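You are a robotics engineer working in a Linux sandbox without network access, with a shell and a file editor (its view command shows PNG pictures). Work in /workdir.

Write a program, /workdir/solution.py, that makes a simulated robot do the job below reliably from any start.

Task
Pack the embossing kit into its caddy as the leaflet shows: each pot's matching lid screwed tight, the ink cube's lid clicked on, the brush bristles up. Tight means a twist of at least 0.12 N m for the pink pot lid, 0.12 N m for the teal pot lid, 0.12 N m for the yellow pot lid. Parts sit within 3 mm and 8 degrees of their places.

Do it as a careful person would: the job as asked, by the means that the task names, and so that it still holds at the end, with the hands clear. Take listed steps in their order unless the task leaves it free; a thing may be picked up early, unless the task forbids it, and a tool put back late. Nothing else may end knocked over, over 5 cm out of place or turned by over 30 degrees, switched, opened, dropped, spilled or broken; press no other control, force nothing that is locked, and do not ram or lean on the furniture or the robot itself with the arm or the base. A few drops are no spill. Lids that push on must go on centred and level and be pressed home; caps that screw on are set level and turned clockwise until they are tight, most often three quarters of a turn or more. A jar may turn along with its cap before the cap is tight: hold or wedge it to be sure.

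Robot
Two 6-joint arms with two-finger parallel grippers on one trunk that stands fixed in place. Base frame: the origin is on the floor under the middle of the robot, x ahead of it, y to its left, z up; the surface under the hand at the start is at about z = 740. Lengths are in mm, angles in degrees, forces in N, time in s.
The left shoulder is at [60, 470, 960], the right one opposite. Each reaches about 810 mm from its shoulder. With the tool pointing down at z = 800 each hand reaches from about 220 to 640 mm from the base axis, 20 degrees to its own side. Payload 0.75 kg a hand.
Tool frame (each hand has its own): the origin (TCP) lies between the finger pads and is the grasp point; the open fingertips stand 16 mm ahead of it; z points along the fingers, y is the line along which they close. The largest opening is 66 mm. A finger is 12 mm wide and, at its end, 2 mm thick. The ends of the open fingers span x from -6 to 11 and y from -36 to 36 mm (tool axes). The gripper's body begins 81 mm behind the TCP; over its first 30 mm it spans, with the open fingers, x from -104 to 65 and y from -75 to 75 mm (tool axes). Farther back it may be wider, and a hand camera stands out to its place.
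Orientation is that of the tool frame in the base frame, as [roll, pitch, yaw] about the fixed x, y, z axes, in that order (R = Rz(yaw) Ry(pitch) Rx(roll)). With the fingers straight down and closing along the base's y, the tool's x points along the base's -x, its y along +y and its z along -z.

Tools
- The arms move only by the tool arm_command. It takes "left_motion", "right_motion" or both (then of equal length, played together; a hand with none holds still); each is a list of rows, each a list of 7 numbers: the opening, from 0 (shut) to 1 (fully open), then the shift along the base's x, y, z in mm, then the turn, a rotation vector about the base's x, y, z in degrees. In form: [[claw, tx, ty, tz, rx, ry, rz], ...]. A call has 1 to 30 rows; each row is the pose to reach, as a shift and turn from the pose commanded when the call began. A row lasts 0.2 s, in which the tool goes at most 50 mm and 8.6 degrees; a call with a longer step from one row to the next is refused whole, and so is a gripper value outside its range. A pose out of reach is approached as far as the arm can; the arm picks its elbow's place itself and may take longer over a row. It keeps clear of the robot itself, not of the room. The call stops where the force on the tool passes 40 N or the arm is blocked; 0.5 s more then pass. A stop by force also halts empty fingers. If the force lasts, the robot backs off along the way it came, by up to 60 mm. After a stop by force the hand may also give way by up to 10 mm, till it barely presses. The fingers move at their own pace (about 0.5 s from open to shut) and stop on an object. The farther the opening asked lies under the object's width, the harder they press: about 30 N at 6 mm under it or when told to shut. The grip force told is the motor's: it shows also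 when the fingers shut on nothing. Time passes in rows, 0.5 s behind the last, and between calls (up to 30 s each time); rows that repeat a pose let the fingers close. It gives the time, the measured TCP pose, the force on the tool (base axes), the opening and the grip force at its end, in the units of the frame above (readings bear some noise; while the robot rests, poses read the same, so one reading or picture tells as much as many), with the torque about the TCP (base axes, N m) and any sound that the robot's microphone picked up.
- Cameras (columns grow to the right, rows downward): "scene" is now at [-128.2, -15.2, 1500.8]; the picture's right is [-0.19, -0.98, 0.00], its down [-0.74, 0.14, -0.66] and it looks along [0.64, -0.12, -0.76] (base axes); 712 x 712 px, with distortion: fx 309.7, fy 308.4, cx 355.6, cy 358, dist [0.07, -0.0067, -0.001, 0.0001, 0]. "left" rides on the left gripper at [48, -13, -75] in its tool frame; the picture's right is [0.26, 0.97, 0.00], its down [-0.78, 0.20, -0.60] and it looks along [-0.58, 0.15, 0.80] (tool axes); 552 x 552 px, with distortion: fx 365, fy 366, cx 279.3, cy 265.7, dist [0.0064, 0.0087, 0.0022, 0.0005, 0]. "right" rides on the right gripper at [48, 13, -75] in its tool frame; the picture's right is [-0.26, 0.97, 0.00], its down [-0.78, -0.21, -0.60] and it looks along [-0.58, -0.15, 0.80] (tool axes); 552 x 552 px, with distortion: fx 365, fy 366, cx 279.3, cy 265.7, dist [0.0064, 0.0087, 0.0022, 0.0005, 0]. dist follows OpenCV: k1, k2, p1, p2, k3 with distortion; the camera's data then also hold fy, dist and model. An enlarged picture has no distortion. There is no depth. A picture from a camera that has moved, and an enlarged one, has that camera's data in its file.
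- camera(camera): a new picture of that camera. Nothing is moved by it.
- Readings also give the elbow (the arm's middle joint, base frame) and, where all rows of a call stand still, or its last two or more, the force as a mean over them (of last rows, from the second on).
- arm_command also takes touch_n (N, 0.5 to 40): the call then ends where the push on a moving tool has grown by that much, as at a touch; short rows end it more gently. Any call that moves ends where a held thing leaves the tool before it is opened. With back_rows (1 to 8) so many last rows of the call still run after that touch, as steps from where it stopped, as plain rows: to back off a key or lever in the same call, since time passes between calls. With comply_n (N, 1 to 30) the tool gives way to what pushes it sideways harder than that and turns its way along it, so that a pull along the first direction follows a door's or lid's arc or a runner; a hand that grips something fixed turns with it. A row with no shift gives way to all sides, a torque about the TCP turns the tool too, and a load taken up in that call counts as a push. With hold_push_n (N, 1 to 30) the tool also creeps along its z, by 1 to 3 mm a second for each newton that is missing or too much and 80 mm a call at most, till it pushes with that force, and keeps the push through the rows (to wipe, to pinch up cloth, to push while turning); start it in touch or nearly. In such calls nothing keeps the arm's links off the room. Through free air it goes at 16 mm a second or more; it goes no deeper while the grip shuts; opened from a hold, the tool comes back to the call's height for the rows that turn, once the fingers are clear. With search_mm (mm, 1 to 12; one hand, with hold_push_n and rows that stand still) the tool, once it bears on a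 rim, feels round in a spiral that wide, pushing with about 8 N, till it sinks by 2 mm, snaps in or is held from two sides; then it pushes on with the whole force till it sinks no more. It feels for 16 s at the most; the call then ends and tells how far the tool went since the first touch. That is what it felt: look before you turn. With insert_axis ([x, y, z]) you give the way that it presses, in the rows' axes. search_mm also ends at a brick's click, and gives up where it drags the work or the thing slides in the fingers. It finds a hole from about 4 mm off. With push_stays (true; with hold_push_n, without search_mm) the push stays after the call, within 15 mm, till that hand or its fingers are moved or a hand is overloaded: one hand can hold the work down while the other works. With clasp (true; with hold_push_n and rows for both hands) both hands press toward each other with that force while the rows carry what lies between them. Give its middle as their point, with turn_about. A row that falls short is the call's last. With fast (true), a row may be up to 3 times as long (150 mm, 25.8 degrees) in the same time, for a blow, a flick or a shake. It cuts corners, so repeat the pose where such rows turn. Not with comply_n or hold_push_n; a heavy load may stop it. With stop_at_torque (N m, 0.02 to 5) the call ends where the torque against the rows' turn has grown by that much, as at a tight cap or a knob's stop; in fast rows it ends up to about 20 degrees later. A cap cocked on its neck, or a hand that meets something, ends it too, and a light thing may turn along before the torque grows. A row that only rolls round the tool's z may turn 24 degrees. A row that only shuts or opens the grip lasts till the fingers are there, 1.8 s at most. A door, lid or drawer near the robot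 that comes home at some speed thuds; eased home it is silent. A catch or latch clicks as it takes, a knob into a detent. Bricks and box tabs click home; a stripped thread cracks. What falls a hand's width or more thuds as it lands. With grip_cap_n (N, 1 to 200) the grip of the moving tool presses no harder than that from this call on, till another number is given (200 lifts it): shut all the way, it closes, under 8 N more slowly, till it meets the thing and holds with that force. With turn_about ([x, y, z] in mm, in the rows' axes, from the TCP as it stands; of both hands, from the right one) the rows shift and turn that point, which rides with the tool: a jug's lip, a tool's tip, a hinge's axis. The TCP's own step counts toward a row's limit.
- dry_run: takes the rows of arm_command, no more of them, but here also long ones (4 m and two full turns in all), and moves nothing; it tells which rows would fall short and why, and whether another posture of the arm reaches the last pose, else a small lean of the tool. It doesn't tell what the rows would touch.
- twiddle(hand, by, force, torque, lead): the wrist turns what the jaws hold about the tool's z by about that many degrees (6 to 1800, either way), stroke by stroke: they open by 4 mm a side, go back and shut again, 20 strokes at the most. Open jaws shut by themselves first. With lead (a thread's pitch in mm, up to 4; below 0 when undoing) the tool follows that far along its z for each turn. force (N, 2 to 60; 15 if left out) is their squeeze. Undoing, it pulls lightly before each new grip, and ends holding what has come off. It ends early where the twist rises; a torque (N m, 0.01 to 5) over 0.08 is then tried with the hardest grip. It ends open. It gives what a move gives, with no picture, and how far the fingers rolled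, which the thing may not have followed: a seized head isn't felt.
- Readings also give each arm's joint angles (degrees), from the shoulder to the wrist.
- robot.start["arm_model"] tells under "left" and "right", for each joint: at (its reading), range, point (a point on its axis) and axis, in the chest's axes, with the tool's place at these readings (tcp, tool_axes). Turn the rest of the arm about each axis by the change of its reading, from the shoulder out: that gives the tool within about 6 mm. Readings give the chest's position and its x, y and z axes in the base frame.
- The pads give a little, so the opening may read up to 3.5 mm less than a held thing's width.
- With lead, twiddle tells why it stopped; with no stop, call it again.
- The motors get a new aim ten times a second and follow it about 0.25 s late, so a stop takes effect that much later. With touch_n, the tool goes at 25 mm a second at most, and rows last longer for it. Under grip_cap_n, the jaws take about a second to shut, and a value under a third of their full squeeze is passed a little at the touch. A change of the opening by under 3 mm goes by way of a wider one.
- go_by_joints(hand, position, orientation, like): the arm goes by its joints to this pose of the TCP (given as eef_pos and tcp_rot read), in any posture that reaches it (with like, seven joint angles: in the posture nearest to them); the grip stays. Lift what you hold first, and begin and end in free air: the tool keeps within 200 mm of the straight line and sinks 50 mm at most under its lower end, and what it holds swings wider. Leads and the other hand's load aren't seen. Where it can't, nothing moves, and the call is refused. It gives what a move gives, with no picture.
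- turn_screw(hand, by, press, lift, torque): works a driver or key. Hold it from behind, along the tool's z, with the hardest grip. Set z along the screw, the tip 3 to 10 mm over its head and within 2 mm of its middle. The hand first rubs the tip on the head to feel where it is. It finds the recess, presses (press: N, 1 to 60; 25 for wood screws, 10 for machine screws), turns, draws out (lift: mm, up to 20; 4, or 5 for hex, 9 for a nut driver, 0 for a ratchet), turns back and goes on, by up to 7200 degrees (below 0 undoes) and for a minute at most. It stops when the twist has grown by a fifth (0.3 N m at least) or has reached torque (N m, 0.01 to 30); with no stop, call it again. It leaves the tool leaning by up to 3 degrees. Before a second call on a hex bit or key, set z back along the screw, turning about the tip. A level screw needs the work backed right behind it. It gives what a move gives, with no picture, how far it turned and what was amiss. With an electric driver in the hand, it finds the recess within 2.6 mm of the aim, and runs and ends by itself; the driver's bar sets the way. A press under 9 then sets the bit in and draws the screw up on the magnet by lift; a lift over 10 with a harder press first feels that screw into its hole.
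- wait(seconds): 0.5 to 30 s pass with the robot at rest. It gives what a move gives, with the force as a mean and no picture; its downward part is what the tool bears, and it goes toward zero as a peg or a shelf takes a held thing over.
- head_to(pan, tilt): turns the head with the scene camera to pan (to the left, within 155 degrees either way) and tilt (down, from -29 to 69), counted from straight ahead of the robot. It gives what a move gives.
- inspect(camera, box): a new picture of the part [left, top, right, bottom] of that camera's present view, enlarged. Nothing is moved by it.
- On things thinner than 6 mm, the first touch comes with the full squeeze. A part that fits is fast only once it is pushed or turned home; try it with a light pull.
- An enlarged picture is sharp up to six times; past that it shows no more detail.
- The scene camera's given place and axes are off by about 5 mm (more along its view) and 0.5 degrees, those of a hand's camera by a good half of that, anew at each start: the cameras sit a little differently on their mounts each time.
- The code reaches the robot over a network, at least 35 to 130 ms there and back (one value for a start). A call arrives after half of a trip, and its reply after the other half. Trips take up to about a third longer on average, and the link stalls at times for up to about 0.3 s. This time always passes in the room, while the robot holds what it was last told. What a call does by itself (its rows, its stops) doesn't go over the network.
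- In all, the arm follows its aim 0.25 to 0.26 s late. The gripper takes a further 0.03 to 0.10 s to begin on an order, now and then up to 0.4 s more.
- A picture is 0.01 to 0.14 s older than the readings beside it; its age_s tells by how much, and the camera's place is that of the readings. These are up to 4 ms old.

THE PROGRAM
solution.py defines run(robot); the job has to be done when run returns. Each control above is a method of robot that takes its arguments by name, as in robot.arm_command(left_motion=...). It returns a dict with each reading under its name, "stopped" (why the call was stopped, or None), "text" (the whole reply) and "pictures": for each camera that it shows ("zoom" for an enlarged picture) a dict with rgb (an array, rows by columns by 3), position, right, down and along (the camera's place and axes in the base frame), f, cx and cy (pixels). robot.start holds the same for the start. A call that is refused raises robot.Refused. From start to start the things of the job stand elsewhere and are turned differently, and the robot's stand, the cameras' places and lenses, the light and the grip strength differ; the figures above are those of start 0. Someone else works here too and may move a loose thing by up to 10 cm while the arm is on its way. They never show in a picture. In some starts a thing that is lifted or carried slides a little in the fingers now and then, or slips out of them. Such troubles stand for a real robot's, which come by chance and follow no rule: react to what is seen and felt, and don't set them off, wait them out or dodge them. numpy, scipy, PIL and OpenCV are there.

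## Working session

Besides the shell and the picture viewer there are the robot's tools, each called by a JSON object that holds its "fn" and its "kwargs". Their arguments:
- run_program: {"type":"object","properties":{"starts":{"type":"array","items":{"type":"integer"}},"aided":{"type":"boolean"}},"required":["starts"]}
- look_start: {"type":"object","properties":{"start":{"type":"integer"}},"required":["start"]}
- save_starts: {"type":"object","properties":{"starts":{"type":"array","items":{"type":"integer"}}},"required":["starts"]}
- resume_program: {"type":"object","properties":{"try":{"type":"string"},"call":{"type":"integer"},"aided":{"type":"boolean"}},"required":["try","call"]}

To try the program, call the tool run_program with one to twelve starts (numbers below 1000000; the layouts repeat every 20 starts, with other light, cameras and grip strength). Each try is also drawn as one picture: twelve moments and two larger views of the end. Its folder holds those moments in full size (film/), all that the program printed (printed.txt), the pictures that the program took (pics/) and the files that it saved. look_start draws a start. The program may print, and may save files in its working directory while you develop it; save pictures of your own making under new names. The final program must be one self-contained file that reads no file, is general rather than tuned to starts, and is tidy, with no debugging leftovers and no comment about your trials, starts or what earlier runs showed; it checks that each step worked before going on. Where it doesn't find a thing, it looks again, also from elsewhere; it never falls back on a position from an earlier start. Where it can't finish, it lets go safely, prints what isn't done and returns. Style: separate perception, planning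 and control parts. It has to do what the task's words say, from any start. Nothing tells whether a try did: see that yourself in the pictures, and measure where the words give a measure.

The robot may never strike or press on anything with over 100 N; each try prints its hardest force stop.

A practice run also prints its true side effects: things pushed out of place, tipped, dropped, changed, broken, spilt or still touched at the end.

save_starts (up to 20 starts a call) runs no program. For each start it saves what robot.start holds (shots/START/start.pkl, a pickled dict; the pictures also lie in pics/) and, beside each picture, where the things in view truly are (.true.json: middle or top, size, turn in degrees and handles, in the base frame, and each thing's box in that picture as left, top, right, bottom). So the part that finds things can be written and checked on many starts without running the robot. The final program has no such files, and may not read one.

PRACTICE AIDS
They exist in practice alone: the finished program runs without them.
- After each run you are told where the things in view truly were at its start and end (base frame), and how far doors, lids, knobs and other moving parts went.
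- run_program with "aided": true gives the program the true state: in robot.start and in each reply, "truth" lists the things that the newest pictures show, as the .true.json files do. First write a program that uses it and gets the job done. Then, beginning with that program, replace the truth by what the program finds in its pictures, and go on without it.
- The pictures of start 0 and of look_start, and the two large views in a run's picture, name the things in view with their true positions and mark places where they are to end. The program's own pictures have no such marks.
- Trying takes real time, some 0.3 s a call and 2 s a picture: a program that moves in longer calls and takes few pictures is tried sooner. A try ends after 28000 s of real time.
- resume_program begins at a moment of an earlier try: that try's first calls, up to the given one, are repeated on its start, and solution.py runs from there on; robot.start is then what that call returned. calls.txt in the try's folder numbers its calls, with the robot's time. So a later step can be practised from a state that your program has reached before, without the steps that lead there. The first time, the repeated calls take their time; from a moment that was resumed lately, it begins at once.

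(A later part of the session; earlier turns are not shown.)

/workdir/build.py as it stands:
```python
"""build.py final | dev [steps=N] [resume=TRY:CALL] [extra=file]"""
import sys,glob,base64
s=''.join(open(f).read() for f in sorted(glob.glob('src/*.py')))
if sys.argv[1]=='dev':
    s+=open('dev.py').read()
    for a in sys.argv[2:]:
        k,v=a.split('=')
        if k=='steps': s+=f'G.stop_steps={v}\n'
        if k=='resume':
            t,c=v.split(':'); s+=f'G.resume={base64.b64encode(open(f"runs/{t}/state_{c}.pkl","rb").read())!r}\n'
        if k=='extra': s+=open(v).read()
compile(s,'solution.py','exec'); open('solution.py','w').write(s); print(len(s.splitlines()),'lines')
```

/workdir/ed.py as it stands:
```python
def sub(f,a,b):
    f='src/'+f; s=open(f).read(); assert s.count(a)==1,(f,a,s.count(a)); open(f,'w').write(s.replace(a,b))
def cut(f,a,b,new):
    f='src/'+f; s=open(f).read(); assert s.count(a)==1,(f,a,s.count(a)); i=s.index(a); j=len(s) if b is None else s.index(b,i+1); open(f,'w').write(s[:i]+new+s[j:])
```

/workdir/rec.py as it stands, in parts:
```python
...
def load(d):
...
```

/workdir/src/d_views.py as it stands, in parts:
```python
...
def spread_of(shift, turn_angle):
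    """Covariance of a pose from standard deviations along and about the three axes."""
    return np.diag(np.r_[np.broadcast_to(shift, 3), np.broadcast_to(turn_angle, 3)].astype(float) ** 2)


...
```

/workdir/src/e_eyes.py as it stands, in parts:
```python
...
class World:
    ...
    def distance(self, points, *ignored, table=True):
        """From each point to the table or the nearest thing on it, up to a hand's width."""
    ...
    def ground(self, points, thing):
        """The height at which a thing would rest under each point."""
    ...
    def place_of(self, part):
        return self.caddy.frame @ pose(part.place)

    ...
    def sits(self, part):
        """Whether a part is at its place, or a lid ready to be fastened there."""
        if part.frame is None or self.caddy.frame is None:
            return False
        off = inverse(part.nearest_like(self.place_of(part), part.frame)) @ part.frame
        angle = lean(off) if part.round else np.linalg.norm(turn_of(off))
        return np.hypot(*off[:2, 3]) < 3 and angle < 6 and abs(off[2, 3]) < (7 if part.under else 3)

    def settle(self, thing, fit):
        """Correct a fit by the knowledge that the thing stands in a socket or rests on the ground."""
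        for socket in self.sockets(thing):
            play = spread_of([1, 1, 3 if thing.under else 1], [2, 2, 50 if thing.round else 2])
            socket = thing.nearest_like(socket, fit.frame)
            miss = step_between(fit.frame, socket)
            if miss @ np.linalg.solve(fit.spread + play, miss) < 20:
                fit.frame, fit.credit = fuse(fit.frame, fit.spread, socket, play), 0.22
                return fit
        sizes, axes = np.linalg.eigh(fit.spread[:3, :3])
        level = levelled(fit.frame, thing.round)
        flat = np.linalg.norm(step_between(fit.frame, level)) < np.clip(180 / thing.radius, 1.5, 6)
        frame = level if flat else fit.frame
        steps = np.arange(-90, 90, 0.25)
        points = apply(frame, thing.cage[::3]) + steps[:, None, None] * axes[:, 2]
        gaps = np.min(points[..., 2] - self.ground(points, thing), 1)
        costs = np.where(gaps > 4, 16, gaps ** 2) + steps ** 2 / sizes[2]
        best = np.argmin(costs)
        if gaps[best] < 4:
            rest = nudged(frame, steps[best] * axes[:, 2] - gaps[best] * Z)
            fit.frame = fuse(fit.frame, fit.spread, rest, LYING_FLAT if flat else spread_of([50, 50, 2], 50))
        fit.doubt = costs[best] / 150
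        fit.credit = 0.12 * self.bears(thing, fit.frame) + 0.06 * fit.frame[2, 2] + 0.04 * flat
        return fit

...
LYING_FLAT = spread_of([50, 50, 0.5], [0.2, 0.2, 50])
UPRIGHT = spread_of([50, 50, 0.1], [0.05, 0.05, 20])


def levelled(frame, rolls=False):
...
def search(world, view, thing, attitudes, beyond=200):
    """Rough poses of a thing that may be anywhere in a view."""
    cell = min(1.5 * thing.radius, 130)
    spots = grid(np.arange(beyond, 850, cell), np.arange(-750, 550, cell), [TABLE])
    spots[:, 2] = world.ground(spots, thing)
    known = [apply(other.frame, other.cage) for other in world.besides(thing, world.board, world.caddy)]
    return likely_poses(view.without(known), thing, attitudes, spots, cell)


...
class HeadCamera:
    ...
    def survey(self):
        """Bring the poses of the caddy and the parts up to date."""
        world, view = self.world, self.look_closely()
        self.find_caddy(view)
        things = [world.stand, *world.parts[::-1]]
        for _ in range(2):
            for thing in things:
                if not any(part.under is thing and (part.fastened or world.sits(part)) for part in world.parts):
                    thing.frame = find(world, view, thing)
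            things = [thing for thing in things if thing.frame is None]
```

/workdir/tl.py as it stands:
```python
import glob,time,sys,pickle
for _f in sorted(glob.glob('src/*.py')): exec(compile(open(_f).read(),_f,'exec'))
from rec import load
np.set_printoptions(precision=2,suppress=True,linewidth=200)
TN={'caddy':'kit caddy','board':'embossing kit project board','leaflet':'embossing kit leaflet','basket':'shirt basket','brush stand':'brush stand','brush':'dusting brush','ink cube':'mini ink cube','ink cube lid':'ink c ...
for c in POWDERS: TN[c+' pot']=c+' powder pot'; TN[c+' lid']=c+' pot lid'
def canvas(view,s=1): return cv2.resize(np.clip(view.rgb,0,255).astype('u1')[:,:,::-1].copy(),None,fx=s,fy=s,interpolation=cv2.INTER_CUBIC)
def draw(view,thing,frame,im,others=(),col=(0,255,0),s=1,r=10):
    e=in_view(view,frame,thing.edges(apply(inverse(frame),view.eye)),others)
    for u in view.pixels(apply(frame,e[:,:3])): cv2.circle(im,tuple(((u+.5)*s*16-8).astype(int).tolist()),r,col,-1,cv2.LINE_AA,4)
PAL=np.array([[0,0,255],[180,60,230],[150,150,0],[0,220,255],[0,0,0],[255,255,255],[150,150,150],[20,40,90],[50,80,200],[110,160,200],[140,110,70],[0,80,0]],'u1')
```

```bash
cd /workdir && cat t7.py && cat t4.py && cat rec.py && ls runs/028_start8 | head -20 && ls runs/028_start8/state_* | wc -l
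```

```text
"""t7.py [-v thing] try[:N,N]... : redo recorded surveys (from state_N) with the present code; prints wrong ones; crops -> v/o.png"""
import os; os.environ['OMP_NUM_THREADS']='1'
exec(open('replay.py').read()); cv2.setNumThreads(1)
from multiprocessing import Pool
G.LOG=open('/dev/null','w'); G.save=False
A=sys.argv[1:]; V=None
if A[0]=='-v': V=A[1]; A=A[2:]
C={}; Q={}; _bf=best_fit; _s=World.settle
def best_fit(w,v,th,*a,**k):
    f=_bf(w,v,th,*a,**k); Q[th.name]=f; return f
def st(self,th,f):
    raw=f.frame; f=_s(self,th,f)
    if th.name==V: print('   ',raw[:3,3],f'lean {lean(raw):.1f}',err(th,f.frame),f'sup {f.support:.2f} like {f.likeness:.2f} shown {f.shown:.2f} doubt {f.doubt:.2f} credit {f.credit:.2f} merit {f.merit:.2f}')
    return f
World.settle=st
def one(a):
    d,n=a
    if d not in C: C.clear(); C[d]=load(d)
    R=C[d]; state=pickle.load(open(f'runs/{d}/state_{n}.pkl','rb')); Q.clear()
    if any(h[-1] for h in state['hands']): return None
    k=next((i for i in range(n+1,min(n+15,len(R))) if R[i][0]=='inspect'),None)
    if k is None: return None
    rec=Rec(Replay(R,k-1,k+2)); rec.n=k-1
    for _,_,r in R[:k]:
        for t in r.get('truth',[]): rec.truth[t['name']]=t
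    job=G.job=restore(rec,state); w=job.world; v=job.head.look_closely(); job.head.look_closely=lambda:v; t0=time.time(); out=[]
    try: job.head.survey()
    except Setback as e: out.append(str(e))
    for p in w.parts:
        f=Q.get(p.name); c=in_caddy(p); ts=c is not None and np.linalg.norm((c-p.place)/[1,1,2])<3.5
        if p.frame is None or c is not None and np.linalg.norm(apply(inverse(w.caddy.frame),p.frame[:3,3])-c)>(2.8 if ts else 7) or ts!=w.sits(p) or f and f.quality<.6:
            out.append(f'{p.name} {"sits" if w.sits(p) else "NOT SITTING" if ts else ""} {err(p)} '+(f'sup {f.support:.2f} like {f.likeness:.2f} shown {f.shown:.2f} q {f.quality:.2f}' if f else ''))
    u=v.pixels(w.caddy.frame[:3,3]+Z*20).astype(int); l,t=np.maximum(u-150,0)
    c=View(dict(rgb=v.rgb[t:t+300,l:l+300],f=v.focal[0],cx=v.centre[0]-l,cy=v.centre[1]-t),v.frame); im=canvas(c,2)
    for p in w.besides(w.platform,w.board): draw(c,p,p.frame,im,w.besides(p,w.board),s=2)
    cv2.putText(im,f'{d[:3]} {n}',(5,25),0,.8,(255,255,255),2)
    return (f'{d} {n} {time.time()-t0:.0f}s: '+'\n      '.join(out) if out else ''),cv2.resize(im,(600,600))
if __name__=='__main__':
    todo=[]
    for a in A:
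        d,_,c=a.partition(':'); N=sorted(int(f.split('_')[-1][:-4]) for f in glob.glob(f'runs/{d}/state_*.pkl'))
        todo+=[(d,n) for n in N if n>0 and (not c or str(n) in c.split(',') or '-' in c and int(c.split('-')[0])<=n<=int(c.split('-')[1]))]
    with Pool(1 if V else 2) as p: res=[r for r in p.map(one,todo,4) if r]
    ims=[im for s,im in res if s or len(res)<5][:6]
    for s,_ in res:
        if s: print(s)
    print(len(res),'surveys'); n=min(len(ims),2 if len(ims)<5 else 3)
    while n and len(ims)%n: ims.append(ims[0]*0)
    if n: cv2.imwrite('v/o.png',np.vstack([np.hstack(ims[i:i+n]) for i in range(0,len(ims),n)]))
"""t4.py [round] [start...] : first survey offline on the recorded first looks; 'round' redoes the large things"""
import os; os.environ['OMP_NUM_THREADS']='1'
exec(open('tl.py').read()); cv2.setNumThreads(1)
from multiprocessing import Pool
D={}
for d in sorted(glob.glob('runs/*/state_0.pkl')):
    d=d.split('/')[1]
    if int(d[:3])>=24 and len(glob.glob(f'runs/{d}/pics/000_scene.png')): D[d.split('start')[1]]=d
Q={}; _bf=best_fit
def best_fit(w,v,th,*a,**k):
    f=_bf(w,v,th,*a,**k)
    if f.quality>=Q.get(th.name,Fit(None)).quality: Q[th.name]=f
    return f
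def setup(s,redo=False):
    R=load(D[s]); T={}
    for n,k,r in R[:14]:
        for t in r.get('truth',[]): T.setdefault(t['name'],t)
    if not T: T=setup(str(20+int(s)%20))[2]
    class Rb: start=R[0][2]
    w=World(); H=HeadCamera(Rb,w); P=[r['pictures']['zoom'] for n,k,r in R if n=='inspect']
    H.picture=lambda *a: stitched(P[:1]) if len(a)==1 else stitched(P[1:4])
    c=f'/tmp/round{s}.pkl'
    if redo or not os.path.exists(c):
        H.look_round(); H.find_caddy(H.look_closely()); pickle.dump((H.wide.frame,H.gain,[t.frame for t in w.things]),open(c,'wb'))
    H.wide.frame,H.gain,fr=pickle.load(open(c,'rb'))
    for t,f in zip(w.things,fr): t.frame=f
    return w,H,T
def one(s):
    Q.clear()
    try: w,H,T=setup(s,'round' in sys.argv); t1=time.time(); H.survey()
    except Setback as e: return f'== {s} {e}'
    v=H.look_closely(); out=['== %s survey %.0fs'%(s,time.time()-t1)]
    ok=[th for th in w.parts if th.frame is not None and TN[th.name] in T]
    A=np.array([[1,T[TN[th.name]]['centre'][1]/300] for th in ok]); B=np.array([(th.frame[:3,3]-T[TN[th.name]]['centre'])[:2] for th in ok])
    co=least_squares(lambda c:(A@c.reshape(2,2)-B).ravel(),np.zeros(4),loss='soft_l1',f_scale=.5).x.reshape(2,2)
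    off=lambda t:np.r_[np.array([1,t['centre'][1]/300])@co,0]
    for th in w.things[1:]:
        t=T.get(TN[th.name]); f=Q.get(th.name,Fit(None)); big=th in(w.leaflet,w.basket,w.board)
        if th.frame is None: out.append(f'{th.name} NOT FOUND sup {f.support:.2f} like {f.likeness:.2f} doubt {f.doubt:.2f}')
        elif t:
            e=th.frame[:3,3]-t['centre']-off(t)
            if (np.linalg.norm(e[:2])>30 if big else f.quality<.66 or np.linalg.norm(e[:2+(th is not w.stand)])>2.5 or abs(t['tilt']-lean(th.frame))>3):
                out.append(f'{th.name} {e.round(1)} lean {lean(th.frame):.0f}/{t["tilt"]} sup {f.support:.2f} like {f.likeness:.2f} shown {f.shown:.2f} doubt {f.doubt:.2f}')
    im=canvas(v)
    for th in w.besides(w.platform): draw(v,th,th.frame,im,w.besides(th,w.board))
    cv2.imwrite(f'v/s{s}.png',im)
    pickle.dump({t.name:t.frame for t in w.things},open(f'/tmp/w{s}.pkl','wb'))
    row=[]
    for th in w.parts:
        u=np.clip(v.pixels(T[TN[th.name]]['centre']+off(T[TN[th.name]])).astype(int),52,np.array(v.rgb.shape[1::-1])-53); l,t,r,b=u[0]-52,u[1]-52,u[0]+52,u[1]+52
        c=View(dict(rgb=v.rgb[t:b,l:r],f=v.focal[0],cx=v.centre[0]-l,cy=v.centre[1]-t),v.frame); a=canvas(c,2); a0=a.copy()
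        if th.frame is not None: draw(c,th,th.frame,a,w.besides(th,w.board),s=2)
        row.append(np.vstack([a0,a,cv2.resize(PAL[v.colours[t:b,l:r]],(208,104),interpolation=0)]))
    cv2.imwrite(f'v/r{s}.png',np.hstack(row))
    return '\n   '.join(out)
if __name__=='__main__':
    with Pool(2) as p:
        for o in p.imap(one,[a for a in sys.argv[1:] if a.isdigit()] or sorted(D,key=int)): print(o,flush=True)
import pickle,cv2,numpy as np,glob
class Pic(dict):
    def __getitem__(s,k):
        v=dict.__getitem__(s,k)
        if k=='rgb' and isinstance(v,str): return cv2.imread(v)[:,:,::-1]
        return v
def load(d):
    out=[]; f=open(f'runs/{d}/rec.pkl','rb')
    files=sorted(glob.glob(f'runs/{d}/pics/*.png'),key=lambda p:int(p.split('/')[-1].split('_')[0]))
    while True:
        try: n,kw,r=pickle.load(f)
        except Exception: return out
        for k,p in r['pictures'].items():
            if p['rgb'] is None:
                fn=next((x for x in files if x.endswith(f'_{k}.png')),None)
                if fn: files.remove(fn)
                r['pictures'][k]=Pic(p,rgb=fn)
            else: p['rgb']=cv2.imdecode(p['rgb'],1)[:,:,::-1]
        out.append((n,kw,r))
calls.txt
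film
film.png
fits.pkl
log.txt
pics
printed.txt
rec.pkl
solution.py
state_0.pkl
state_1019.pkl
state_1049.pkl
state_1057.pkl
state_1064.pkl
state_1071.pkl
state_1078.pkl
state_1085.pkl
state_1092.pkl
state_1099.pkl
state_1106.pkl
41
```

View /workdir/v/s28.png

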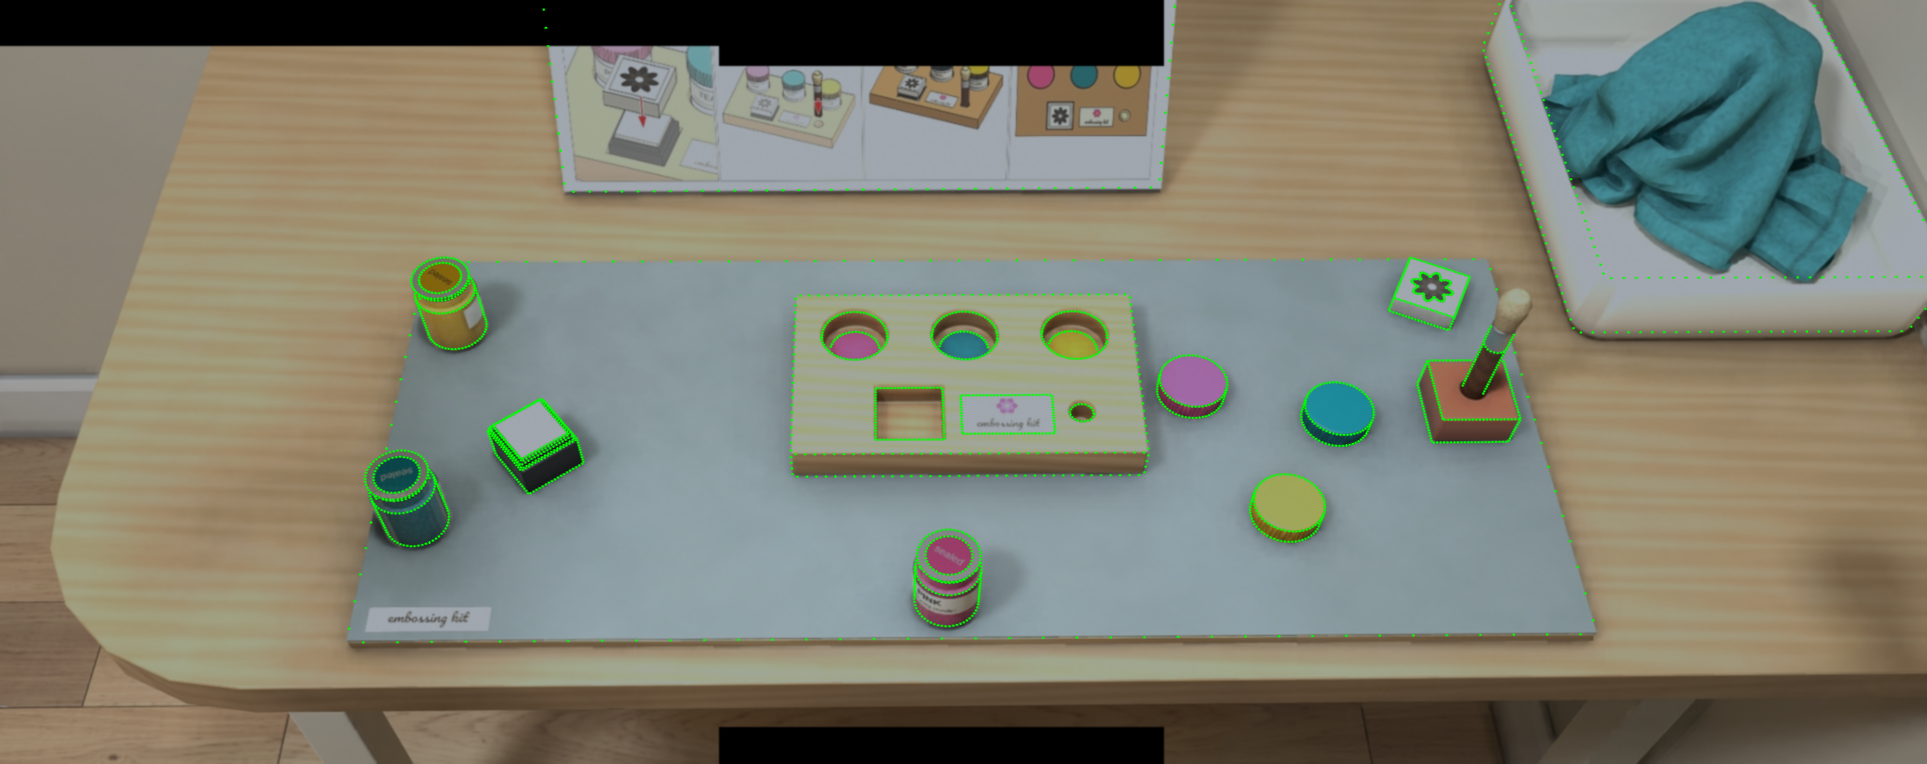

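```bash
cd /workdir && python - <<'E'
import pickle,numpy as np
for s in range(20,40):
    w=pickle.load(open(f'/tmp/w{s}.pkl','rb'))
    B=np.linalg.inv(w['board'])
    P=np.array([(B@f)[:2,3] for n,f in w.items() if f is not None and ('pot' in n or 'lid' in n or 'cube' in n or 'brush' in n)])
    print(s,w['board'][:2,3].round(),P.min(0).round(),P.max(0).round(), 'caddy',w['caddy'][:2,3].round(),'leaflet',None if w['leaflet'] is None else w['leaflet'][:2,3].round(),'basket',None if w['basket'] is None else w['basket'][:2,3].round())
E
```

```text
20 [ 411. -132.] [-103. -315.] [ 92. 403.] caddy [ 479. -132.] leaflet [689. -84.] basket [ 615. -623.]
21 [452. -22.] [ -88. -315.] [129. 407.] caddy [455.  57.] leaflet [738. -40.] basket [ 654. -522.]
22 [ 411. -172.] [-129. -315.] [127. 294.] caddy [ 488. -163.] leaflet [ 694. -161.] basket [ 613. -672.]
23 [455.  -9.] [-120. -408.] [168. 395.] caddy [467.  36.] leaflet [ 734. -103.] basket [ 658. -532.]
24 [438. -24.] [-116. -315.] [134. 287.] caddy [391.   8.] leaflet [723. -95.] basket [ 655. -525.]
25 [404. -76.] [-130. -380.] [106. 285.] caddy [412. -90.] leaflet [687. -32.] basket [ 602. -577.]
26 [ 477. -119.] [ -99. -344.] [124. 354.] caddy [523. -89.] leaflet [742. -51.] basket [ 699. -625.]
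27 [452. -22.] [-163. -305.] [132. 389.] caddy [439. -18.] leaflet [743. -10.] basket [ 655. -521.]
28 [469. -57.] [-112. -331.] [125. 315.] caddy [501. -57.] leaflet [765.   7.] basket [ 703. -579.]
29 [410. -30.] [-123. -407.] [138. 409.] caddy [442. -29.] leaflet [685. -20.] basket [ 614. -530.]
30 [436. -26.] [-161. -376.] [131. 315.] caddy [493.  59.] leaflet [ 713. -132.] basket [ 656. -530.]
31 [474.  21.] [-130. -321.] [138. 289.] caddy [506.  21.] leaflet [773.  82.] basket [ 697. -528.]
32 [447. -73.] [-117. -326.] [141. 320.] caddy [479. -73.] leaflet [720.   1.] basket [ 649. -573.]
33 [446. -32.] [-117. -315.] [159. 354.] caddy [400. -28.] leaflet [743.  55.] basket [ 663. -526.]
34 [446. -25.] [-130. -344.] [122. 331.] caddy [ 462. -101.] leaflet [737. -71.] basket [ 644. -526.]
35 [ 404. -102.] [-122. -315.] [ 63. 378.] caddy [ 436. -100.] leaflet [ 678. -222.] basket [ 612. -624.]
36 [ 438. -146.] [-137. -424.] [119. 316.] caddy [ 470. -203.] leaflet [ 714. -242.] basket [ 656. -680.]
37 [449. -16.] [-128. -325.] [117. 276.] caddy [529. -24.] leaflet [738.  13.] basket [ 655. -521.]
38 [458. -24.] [-127. -363.] [121. 265.] caddy [390. -54.] leaflet [731. -55.] basket [ 658. -531.]
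39 [495. -71.] [-115. -315.] [147. 245.] caddy [527. -69.] leaflet [ 789. -160.] basket [ 709. -576.]
```

```bash
cd /workdir && cat > /tmp/e.py <<'E'
from ed import *
sub('e_eyes.py','''    spots[:, 2] = world.ground(spots, thing)
''','''    if thing in world.parts:
        spots = spots[world.board.distance(spots) < STRAY]
    spots[:, 2] = world.ground(spots, thing)
''')
sub('e_eyes.py','''UPRIGHT = spread_of([50, 50, 0.1], [0.05, 0.05, 20])
''','''UPRIGHT = spread_of([50, 50, 0.1], [0.05, 0.05, 20])
STRAY = 170         # how far from the board parts are sought
''')
sub('e_eyes.py','''                if not any(part.under is thing and (part.fastened or world.sits(part)) for part in world.parts):
''','''                if not world.covered(thing):
''')
sub('e_eyes.py','''    def settle(self, thing, fit):
''','''    def covered(self, thing):
        """Whether a thing sits at its place and its lid, which would hide it, is not seen elsewhere."""
        return any(lid.frame is None or np.linalg.norm((lid.frame - self.place_of(lid))[:3, 3]) < 20
                   for lid in self.parts if lid.under is thing and self.sits(thing))

    def settle(self, thing, fit):
''')
E
PYTHONPATH=. python /tmp/e.py && time python t4.py $(seq 20 39) 2>&1 | tail -50
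```

```text
== 20 survey 5s
   yellow pot [-0.2  0.3  0. ] lean 90/90 sup 0.61 like 0.59 shown 1.00 doubt 0.00
== 21 survey 5s
   teal pot [-0.3 -0.1 -0. ] lean 0/0 sup 0.74 like 0.59 shown 1.00 doubt 0.00
   yellow pot [ 0.3 -0.4 -0.2] lean 90/90 sup 0.65 like 0.52 shown 1.00 doubt 0.00
== 22 survey 4s
== 23 survey 3s
== 24 survey 4s
== 25 survey 3s
== 26 survey 3s
== 27 survey 3s
== 28 survey 4s
== 29 survey 4s
   pink pot [ 0.3 -0.  -0. ] lean 90/90 sup 0.62 like 0.65 shown 1.00 doubt 0.00
== 30 survey 3s
== 31 survey 3s
   brush [-0.4  0.2 -0.5] lean 0/0 sup 0.82 like 0.43 shown 0.85 doubt 0.00
== 32 survey 4s
   brush [-0.2  0.4 -0.6] lean 0/0 sup 0.78 like 0.53 shown 0.85 doubt 0.00
== 33 survey 5s
== 34 survey 3s
== 35 survey 3s
== 36 survey 3s
== 37 survey 3s
== 38 survey 4s
   brush [ 0.  -0.3 -0.6] lean 1/0 sup 0.77 like 0.51 shown 0.85 doubt 0.00
== 39 survey 3s
real	0m41.325s
user	1m18.197s
sys	0m1.291s
```

```bash
cd /workdir && python build.py dev
```

```text
1919 lines
```

{"fn": "run_program", "kwargs": {"starts": [8], "aided": true}}

```text
start 8: the program ran to its end; ended at 2506 s after 1461 calls; force stops 1, the hardest at 40 N; side effects: none; picture: runs/030_start8/film.png
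truly, at the start (base frame, mm): kit caddy middle [502.0, -54.0, 760.0], turned -90.0 degrees; pink powder pot middle [344.0, -38.0, 773.0], turned -126.0 degrees; teal powder pot middle [402.0, 277.0, 773.0], turned 107.0 degrees; yellow powder pot middle [557.0, 275.0, 773.0], turned 51.0 degrees; mini ink cube middle [451.0, 210.0, 763.0], turned 37.0 degrees; dusting brush middle [484.0, -369.0, 803.0], turned 90.0 degrees; pink pot lid middle [501.0, -198.0, 755.0], turned 0.0 degrees; teal pot lid middle [478.0, -287.0, 755.0], turned -179.0 degrees; yellow pot lid middle [405.0, -245.0, 755.0], turned -159.0 degrees; ink cube lid middle [581.0, -366.0, 755.0], turned 154.0 degrees; embossing kit project board middle [470.0, -54.0, 744.0], turned -90.0 degrees; brush stand middle [484.0, -369.0, 760.0], turned -90.0 degrees
truly, at the end (base frame, mm): kit caddy middle [484.0, -61.0, 760.0], turned -93.0 degrees; pink powder pot middle [520.0, 8.0, 780.0], turned -133.0 degrees; teal powder pot middle [515.0, -62.0, 780.0], turned -172.0 degrees; yellow powder pot middle [511.0, -132.0, 780.0], turned 157.0 degrees; mini ink cube middle [453.0, -24.0, 770.0], turned 177.0 degrees; dusting brush middle [447.0, -129.0, 805.0], turned 133.0 degrees; pink pot lid middle [520.0, 8.0, 801.0], turned -51.0 degrees; teal pot lid middle [515.0, -62.0, 801.0], turned 25.0 degrees; yellow pot lid middle [511.0, -132.0, 801.0], turned -73.0 degrees; ink cube lid middle [453.0, -24.0, 784.0], turned -93.0 degrees; brush stand middle [481.0, -369.0, 760.0], turned -90.0 degrees
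Setback: the pink lid is not where it was
Setback: the pink lid does not feel tight
Setback: the pink lid does not feel tight
Setback: the pink lid does not feel tight
Setback: the pink lid does not feel tight
Setback: the pink lid does not feel tight
Setback: the pink lid does not feel tight
Setback: the pink lid does not feel tight
Setback: stopped in row 9 (left hand): the force on the tool passed its limit at 40 N (the readings are from after the stop); the commanded pose is now the measured one
Setback: the pink lid does not feel tight
Setback: the pink lid does not feel tight
Setback: the teal lid does not feel tight
Setback: the teal lid does not feel tight
Setback: the teal lid does not feel tight
Setback: the teal lid does not feel tight
Setback: the teal lid does not feel tight
Setback: the teal lid does not feel tight
Setback: the teal lid does not feel tight
Setback: the teal lid does not feel tight
Setback: the hand has no room at the ink cube
Not done: pink lid.
calls 1461 clock 2506.3 cpu 89
```

```bash
cd /workdir && grep -E "screw_on|let_go.*rel|twist|!!|>>" runs/030_start8/log.txt | sed -E 's/^\[ *([0-9]+) +[0-9.]+\] */\1 /; s/\(0\.[0-9]s\)//; s/array//g; s/  +/ /g; s/\[ /[/g' | grep -v "twist False" | cut -c1-150
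```

```text
194 !! measure the pink lid is not where it was
224 = let_go true (([531., 14., 805.]), 93.0, 0) in caddy [-69.55 30.79 45. ] rel 188.0 turned 0 
231 screw_on left pink lid Stroke(left pitch -30 angle 45)
245 = let_go true (([530., 15., 804.]), 44.0, 0) in caddy [-70.53 29.77 44. ] rel 239.0 turned 0 
258 = let_go true (([530., 15., 804.]), -6.0, 0) in caddy [-70. 31. 44.] rel 288.0 turned 40 
272 = let_go true (([530., 15., 803.]), -53.0, 0) in caddy [-70. 31. 43.] rel 334.0 turned 80 
289 = let_go true (([530., 16., 803.]), -105.0, 0) in caddy [-70. 31. 43.] rel 24.0 turned 120 
302 = let_go true (([529., 16., 803.]), -155.0, 0) in caddy [-70. 31. 43.] rel 74.0 turned 160 
315 = let_go true (([529., 16., 802.]), 155.0, 0) in caddy [-70. 31. 42.] rel 123.0 turned 200 
331 = let_go true (([529., 17., 802.]), 104.0, 0) in caddy [-71. 31. 42.] rel 174.0 turned 240 
347 = let_go true (([529., 16., 801.]), 54.0, 0) in caddy [-70. 31. 41.] rel 223.0 turned 280 
363 = let_go true (([528., 16., 801.]), 14.0, 0) in caddy [-69. 30. 41.] rel 259.0 turned 320 
381 = let_go true (([528., 17., 801.]), -8.0, 0) in caddy [-70. 31. 41.] rel 262.0 turned 360 
394 = let_go true (([528., 17., 801.]), -30.0, 0) in caddy [-70. 31. 41.] rel 263.0 turned 400 
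406 = let_go true (([527., 17., 801.]), -62.0, 0) in caddy [-70. 30. 41.] rel 263.0 turned 440 
419 = let_go true (([528., 17., 801.]), -89.0, 0) in caddy [-70. 31. 41.] rel 263.0 turned 480 
433 = let_go true (([527., 20., 801.]), -111.0, 0) in caddy [-70. 32. 41.] rel 275.0 turned 520 
447 = let_go true (([527., 20., 801.]), -126.0, 0) in caddy [-70. 32. 41.] rel 278.0 turned 520 
447 !! screw_on the pink lid does not feel tight
452 screw_on left pink lid Stroke(left pitch -30 angle 50)
466 = let_go true (([527., 20., 801.]), -143.0, 0) in caddy [-69. 32. 41.] rel 278.0 turned 520 
480 = let_go true (([527., 20., 801.]), -161.0, 0) in caddy [-69. 32. 41.] rel 278.0 turned 520 
480 !! screw_on the pink lid does not feel tight
485 screw_on left pink lid Stroke(left pitch -30 angle 50)
499 = let_go true (([527., 20., 801.]), -180.0, 0) in caddy [-69. 32. 41.] rel 278.0 turned 520 
512 = let_go true (([526., 20., 801.]), 162.0, 0) in caddy [-69. 31. 41.] rel 278.0 turned 520 
512 !! screw_on the pink lid does not feel tight
517 screw_on left pink lid Stroke(left pitch -30 angle 50)
531 = let_go true (([527., 20., 801.]), 146.0, 0) in caddy [-69. 32. 41.] rel 278.0 turned 520 
546 = let_go true (([529., 20., 801.]), 131.0, 0) in caddy [-70.57 31.77 41. ] rel 278.0 turned 520 
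546 !! screw_on the pink lid does not feel tight
551 screw_on left pink lid Stroke(left pitch -30 angle 45)
566 = let_go true (([529., 20., 801.]), 114.0, 0) in caddy [-69.57 31.79 41. ] rel 278.0 turned 520 
579 = let_go true (([529., 19., 801.]), 100.0, 0) in caddy [-69.55 30.79 41. ] rel 278.0 turned 520 
579 !! screw_on the pink lid does not feel tight
584 screw_on left pink lid Stroke(left pitch -30 angle 45)
599 = let_go true (([530., 18., 801.]), 80.0, 0) in caddy [-68.55 30.81 41. ] rel 278.0 turned 520 
612 = let_go true (([532., 18., 801.]), 61.0, 0) in caddy [-70.11 30.57 41. ] rel 278.0 turned 520 
612 !! screw_on the pink lid does not feel tight
617 screw_on left pink lid Stroke(left pitch -30 angle 45)
631 = let_go true (([532., 18., 801.]), 47.0, 0) in caddy [-70.14 31.57 41. ] rel 278.0 turned 520 
645 = let_go true (([532., 18., 801.]), 25.0, 0) in caddy [-70.11 30.57 41. ] rel 278.0 turned 520 
645 !! screw_on the pink lid does not feel tight
650 screw_on left pink lid Stroke(left pitch -30 angle 45)
660 >> ['stopped in row 9 (left hand): the force on the tool passed its limit at 40 N (the readings are from after the stop); the commanded pose is no
660 !! press stopped in row 9 (left hand): the force on the tool passed its limit at 40 N (the readings are from after the stop); the commanded pose i
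668 screw_on left pink lid Stroke(left pitch -30 angle 45)
683 = let_go true (([531., 19., 801.]), 7.0, 0) in caddy [-69.11 30.61 41. ] rel 278.0 turned 520 
696 = let_go true (([531., 19., 801.]), -9.0, 0) in caddy [-69.11 30.61 41. ] rel 278.0 turned 520 
696 !! screw_on the pink lid does not feel tight
701 screw_on left pink lid Stroke(left pitch -30 angle 45)
715 = let_go true (([532., 19., 801.]), -29.0, 0) in caddy [-69.15 31.61 41. ] rel 279.0 turned 520 
728 = let_go true (([532., 19., 801.]), -50.0, 0) in caddy [-70.11 30.57 41. ] rel 278.0 turned 520 
728 !! screw_on the pink lid does not feel tight
765 = let_go true (([530., -51., 805.]), -89.0, 0) in caddy [0.95 30.05 45. ] rel 73.0 turned 0 
772 screw_on right teal lid Stroke(right pitch -20 angle 50)
786 = let_go true (([531., -50., 804.]), -144.0, 0) in caddy [-0.08 31.02 44. ] rel 128.0 turned 0 
798 = let_go true (([531., -50., 804.]), 160.0, 0) in caddy [-0.08 31.02 44. ] rel 182.0 turned 45 
812 = let_go true (([531., -50., 803.]), 103.0, 0) in caddy [-0.12 32.02 43. ] rel 237.0 turned 90 
825 = let_go true (([530., -51., 803.]), 48.0, 0) in caddy [0.92 31.05 43. ] rel 291.0 turned 135 
839 = let_go true (([530., -51., 802.]), -8.0, 0) in caddy [0.92 31.05 42. ] rel 346.0 turned 180 
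851 = let_go true (([530., -51., 802.]), -64.0, 0) in caddy [-0.08 31.02 42. ] rel 41.0 turned 225 
863 = let_go true (([529., -52., 801.]), -120.0, 0) in caddy [0.95 30.05 41. ] rel 96.0 turned 270 
878 = let_go true (([529., -52., 801.]), -171.0, 0) in caddy [0.92 31.05 41. ] rel 145.0 turned 315 
891 = let_go true (([529., -52., 801.]), 157.0, 0) in caddy [0.92 31.05 41. ] rel 146.0 turned 360 
906 = let_go true (([529., -53., 801.]), 106.0, 0) in caddy [0.92 31.05 41. ] rel 146.0 turned 405 
918 = let_go true (([529., -52., 801.]), 62.0, 0) in caddy [-0.08 31.02 41. ] rel 147.0 turned 450 
934 = let_go true (([527., -53., 801.]), 22.0, 0) in caddy [-0.12 32.02 41. ] rel 160.0 turned 495 
949 = let_go true (([522., -58., 801.]), -16.0, 0) in caddy [-0.62 31.01 41. ] rel 161.0 turned 495 
949 !! screw_on the teal lid does not feel tight
954 screw_on right teal lid Stroke(right pitch -20 angle 60)
969 = let_go true (([521., -59., 801.]), -43.0, 0) in caddy [-0.68 32.01 41. ] rel 161.0 turned 495 
982 = let_go true (([518., -62., 801.]), -76.0, 0) in caddy [0.32 32.06 41. ] rel 161.0 turned 495 
982 !! screw_on the teal lid does not feel tight
987 screw_on right teal lid Stroke(right pitch -10 angle 55)
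1001 = let_go true (([518., -62., 801.]), -129.0, 0) in caddy [-0.68 32.01 41. ] rel 163.0 turned 495 
1016 = let_go true (([517., -62., 801.]), 173.0, 0) in caddy [-0.62 31.01 41. ] rel 163.0 turned 495 
1016 !! screw_on the teal lid does not feel tight
1021 screw_on right teal lid Stroke(right pitch -20 angle 70)
1035 = let_go true (([517., -62., 801.]), 151.0, 0) in caddy [0.37 31.06 41. ] rel 163.0 turned 495 
1047 = let_go true (([516., -63., 801.]), 115.0, 0) in caddy [0.32 32.06 41. ] rel 163.0 turned 495 
1047 !! screw_on the teal lid does not feel tight
1052 screw_on right teal lid Stroke(right pitch -20 angle 75)
1065 = let_go true (([517., -62., 801.]), 81.0, 0) in caddy [-0.68 32.01 41. ] rel 162.0 turned 495 
1079 = let_go true (([516., -62., 801.]), 47.0, 0) in caddy [-0.62 31.01 41. ] rel 163.0 turned 495 
1079 !! screw_on the teal lid does not feel tight
1084 screw_on right teal lid Stroke(right pitch -10 angle 60)
1097 = let_go true (([516., -63., 801.]), -9.0, 0) in caddy [0.37 31.06 41. ] rel 163.0 turned 495 
1110 = let_go true (([516., -62., 801.]), -66.0, 0) in caddy [-0.68 32.01 41. ] rel 163.0 turned 495 
1110 !! screw_on the teal lid does not feel tight
1115 screw_on right teal lid Stroke(right pitch -10 angle 60)
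1130 = let_go true (([516., -63., 801.]), -119.0, 0) in caddy [0.32 32.06 41. ] rel 163.0 turned 495 
1143 = let_go true (([516., -63., 801.]), -174.0, 0) in caddy [0.32 32.06 41. ] rel 163.0 turned 495 
1143 !! screw_on the teal lid does not feel tight
1148 screw_on right teal lid Stroke(right pitch -20 angle 75)
1161 = let_go true (([515., -63., 801.]), 155.0, 0) in caddy [0.37 31.06 41. ] rel 163.0 turned 495 
1174 = let_go true (([513., -65., 801.]), 123.0, 0) in caddy [0.37 31.06 41. ] rel 163.0 turned 495 
1174 !! screw_on the teal lid does not feel tight
1179 screw_on right teal lid Stroke(right pitch -10 angle 65)
1192 = let_go true (([513., -65., 801.]), 70.0, 0) in caddy [0.37 31.06 41. ] rel 163.0 turned 495 
1201 >> ['stopped in row 20 (right hand): the torque grew by the amount asked; the commanded pose is now the measured one']
1201 !! press stopped in row 20 (right hand): the torque grew by the amount asked; the commanded pose is now the measured one
1205 = twist True 
1207 = let_go true (([513., -64., 801.]), 25.0, 0) in caddy [-0.68 32.01 41. ] rel 163.0 turned 495 
1242 = let_go true (([511., -133., 805.]), -168.0, 0) in caddy [69.44 31.68 45. ] rel 140.0 turned 0 
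1248 screw_on right yellow lid Stroke(right pitch 0 angle 280)
1263 = let_go true (([511., -133., 802.]), -93.0, 0) in caddy [69.44 31.68 42. ] rel 60.0 turned 0 
1281 = let_go true (([510., -133., 801.]), -16.0, 0) in caddy [69.49 30.68 41. ] rel 220.0 turned 275 
1295 = let_go true (([510., -133., 801.]), -73.0, 0) in caddy [69.49 30.68 41. ] rel 230.0 turned 550 
1307 >> ['stopped in row 4 (right hand): the torque grew by the amount asked; the commanded pose is now the measured one']
1307 !! press stopped in row 4 (right hand): the torque grew by the amount asked; the commanded pose is now the measured one
1309 = twist True 
1311 = let_go true (([511., -133., 801.]), -73.0, 0) in caddy [69.44 31.68 41. ] rel 230.0 turned 550 
1328 !! hover the hand has no room at the ink cube
1417 >> ['heard: snap']
1420 = let_go true (([453., -24., 784.]), -93.0, 0) in caddy [-35.33 -32.89 24. ] rel 270.0 turned 0 
```

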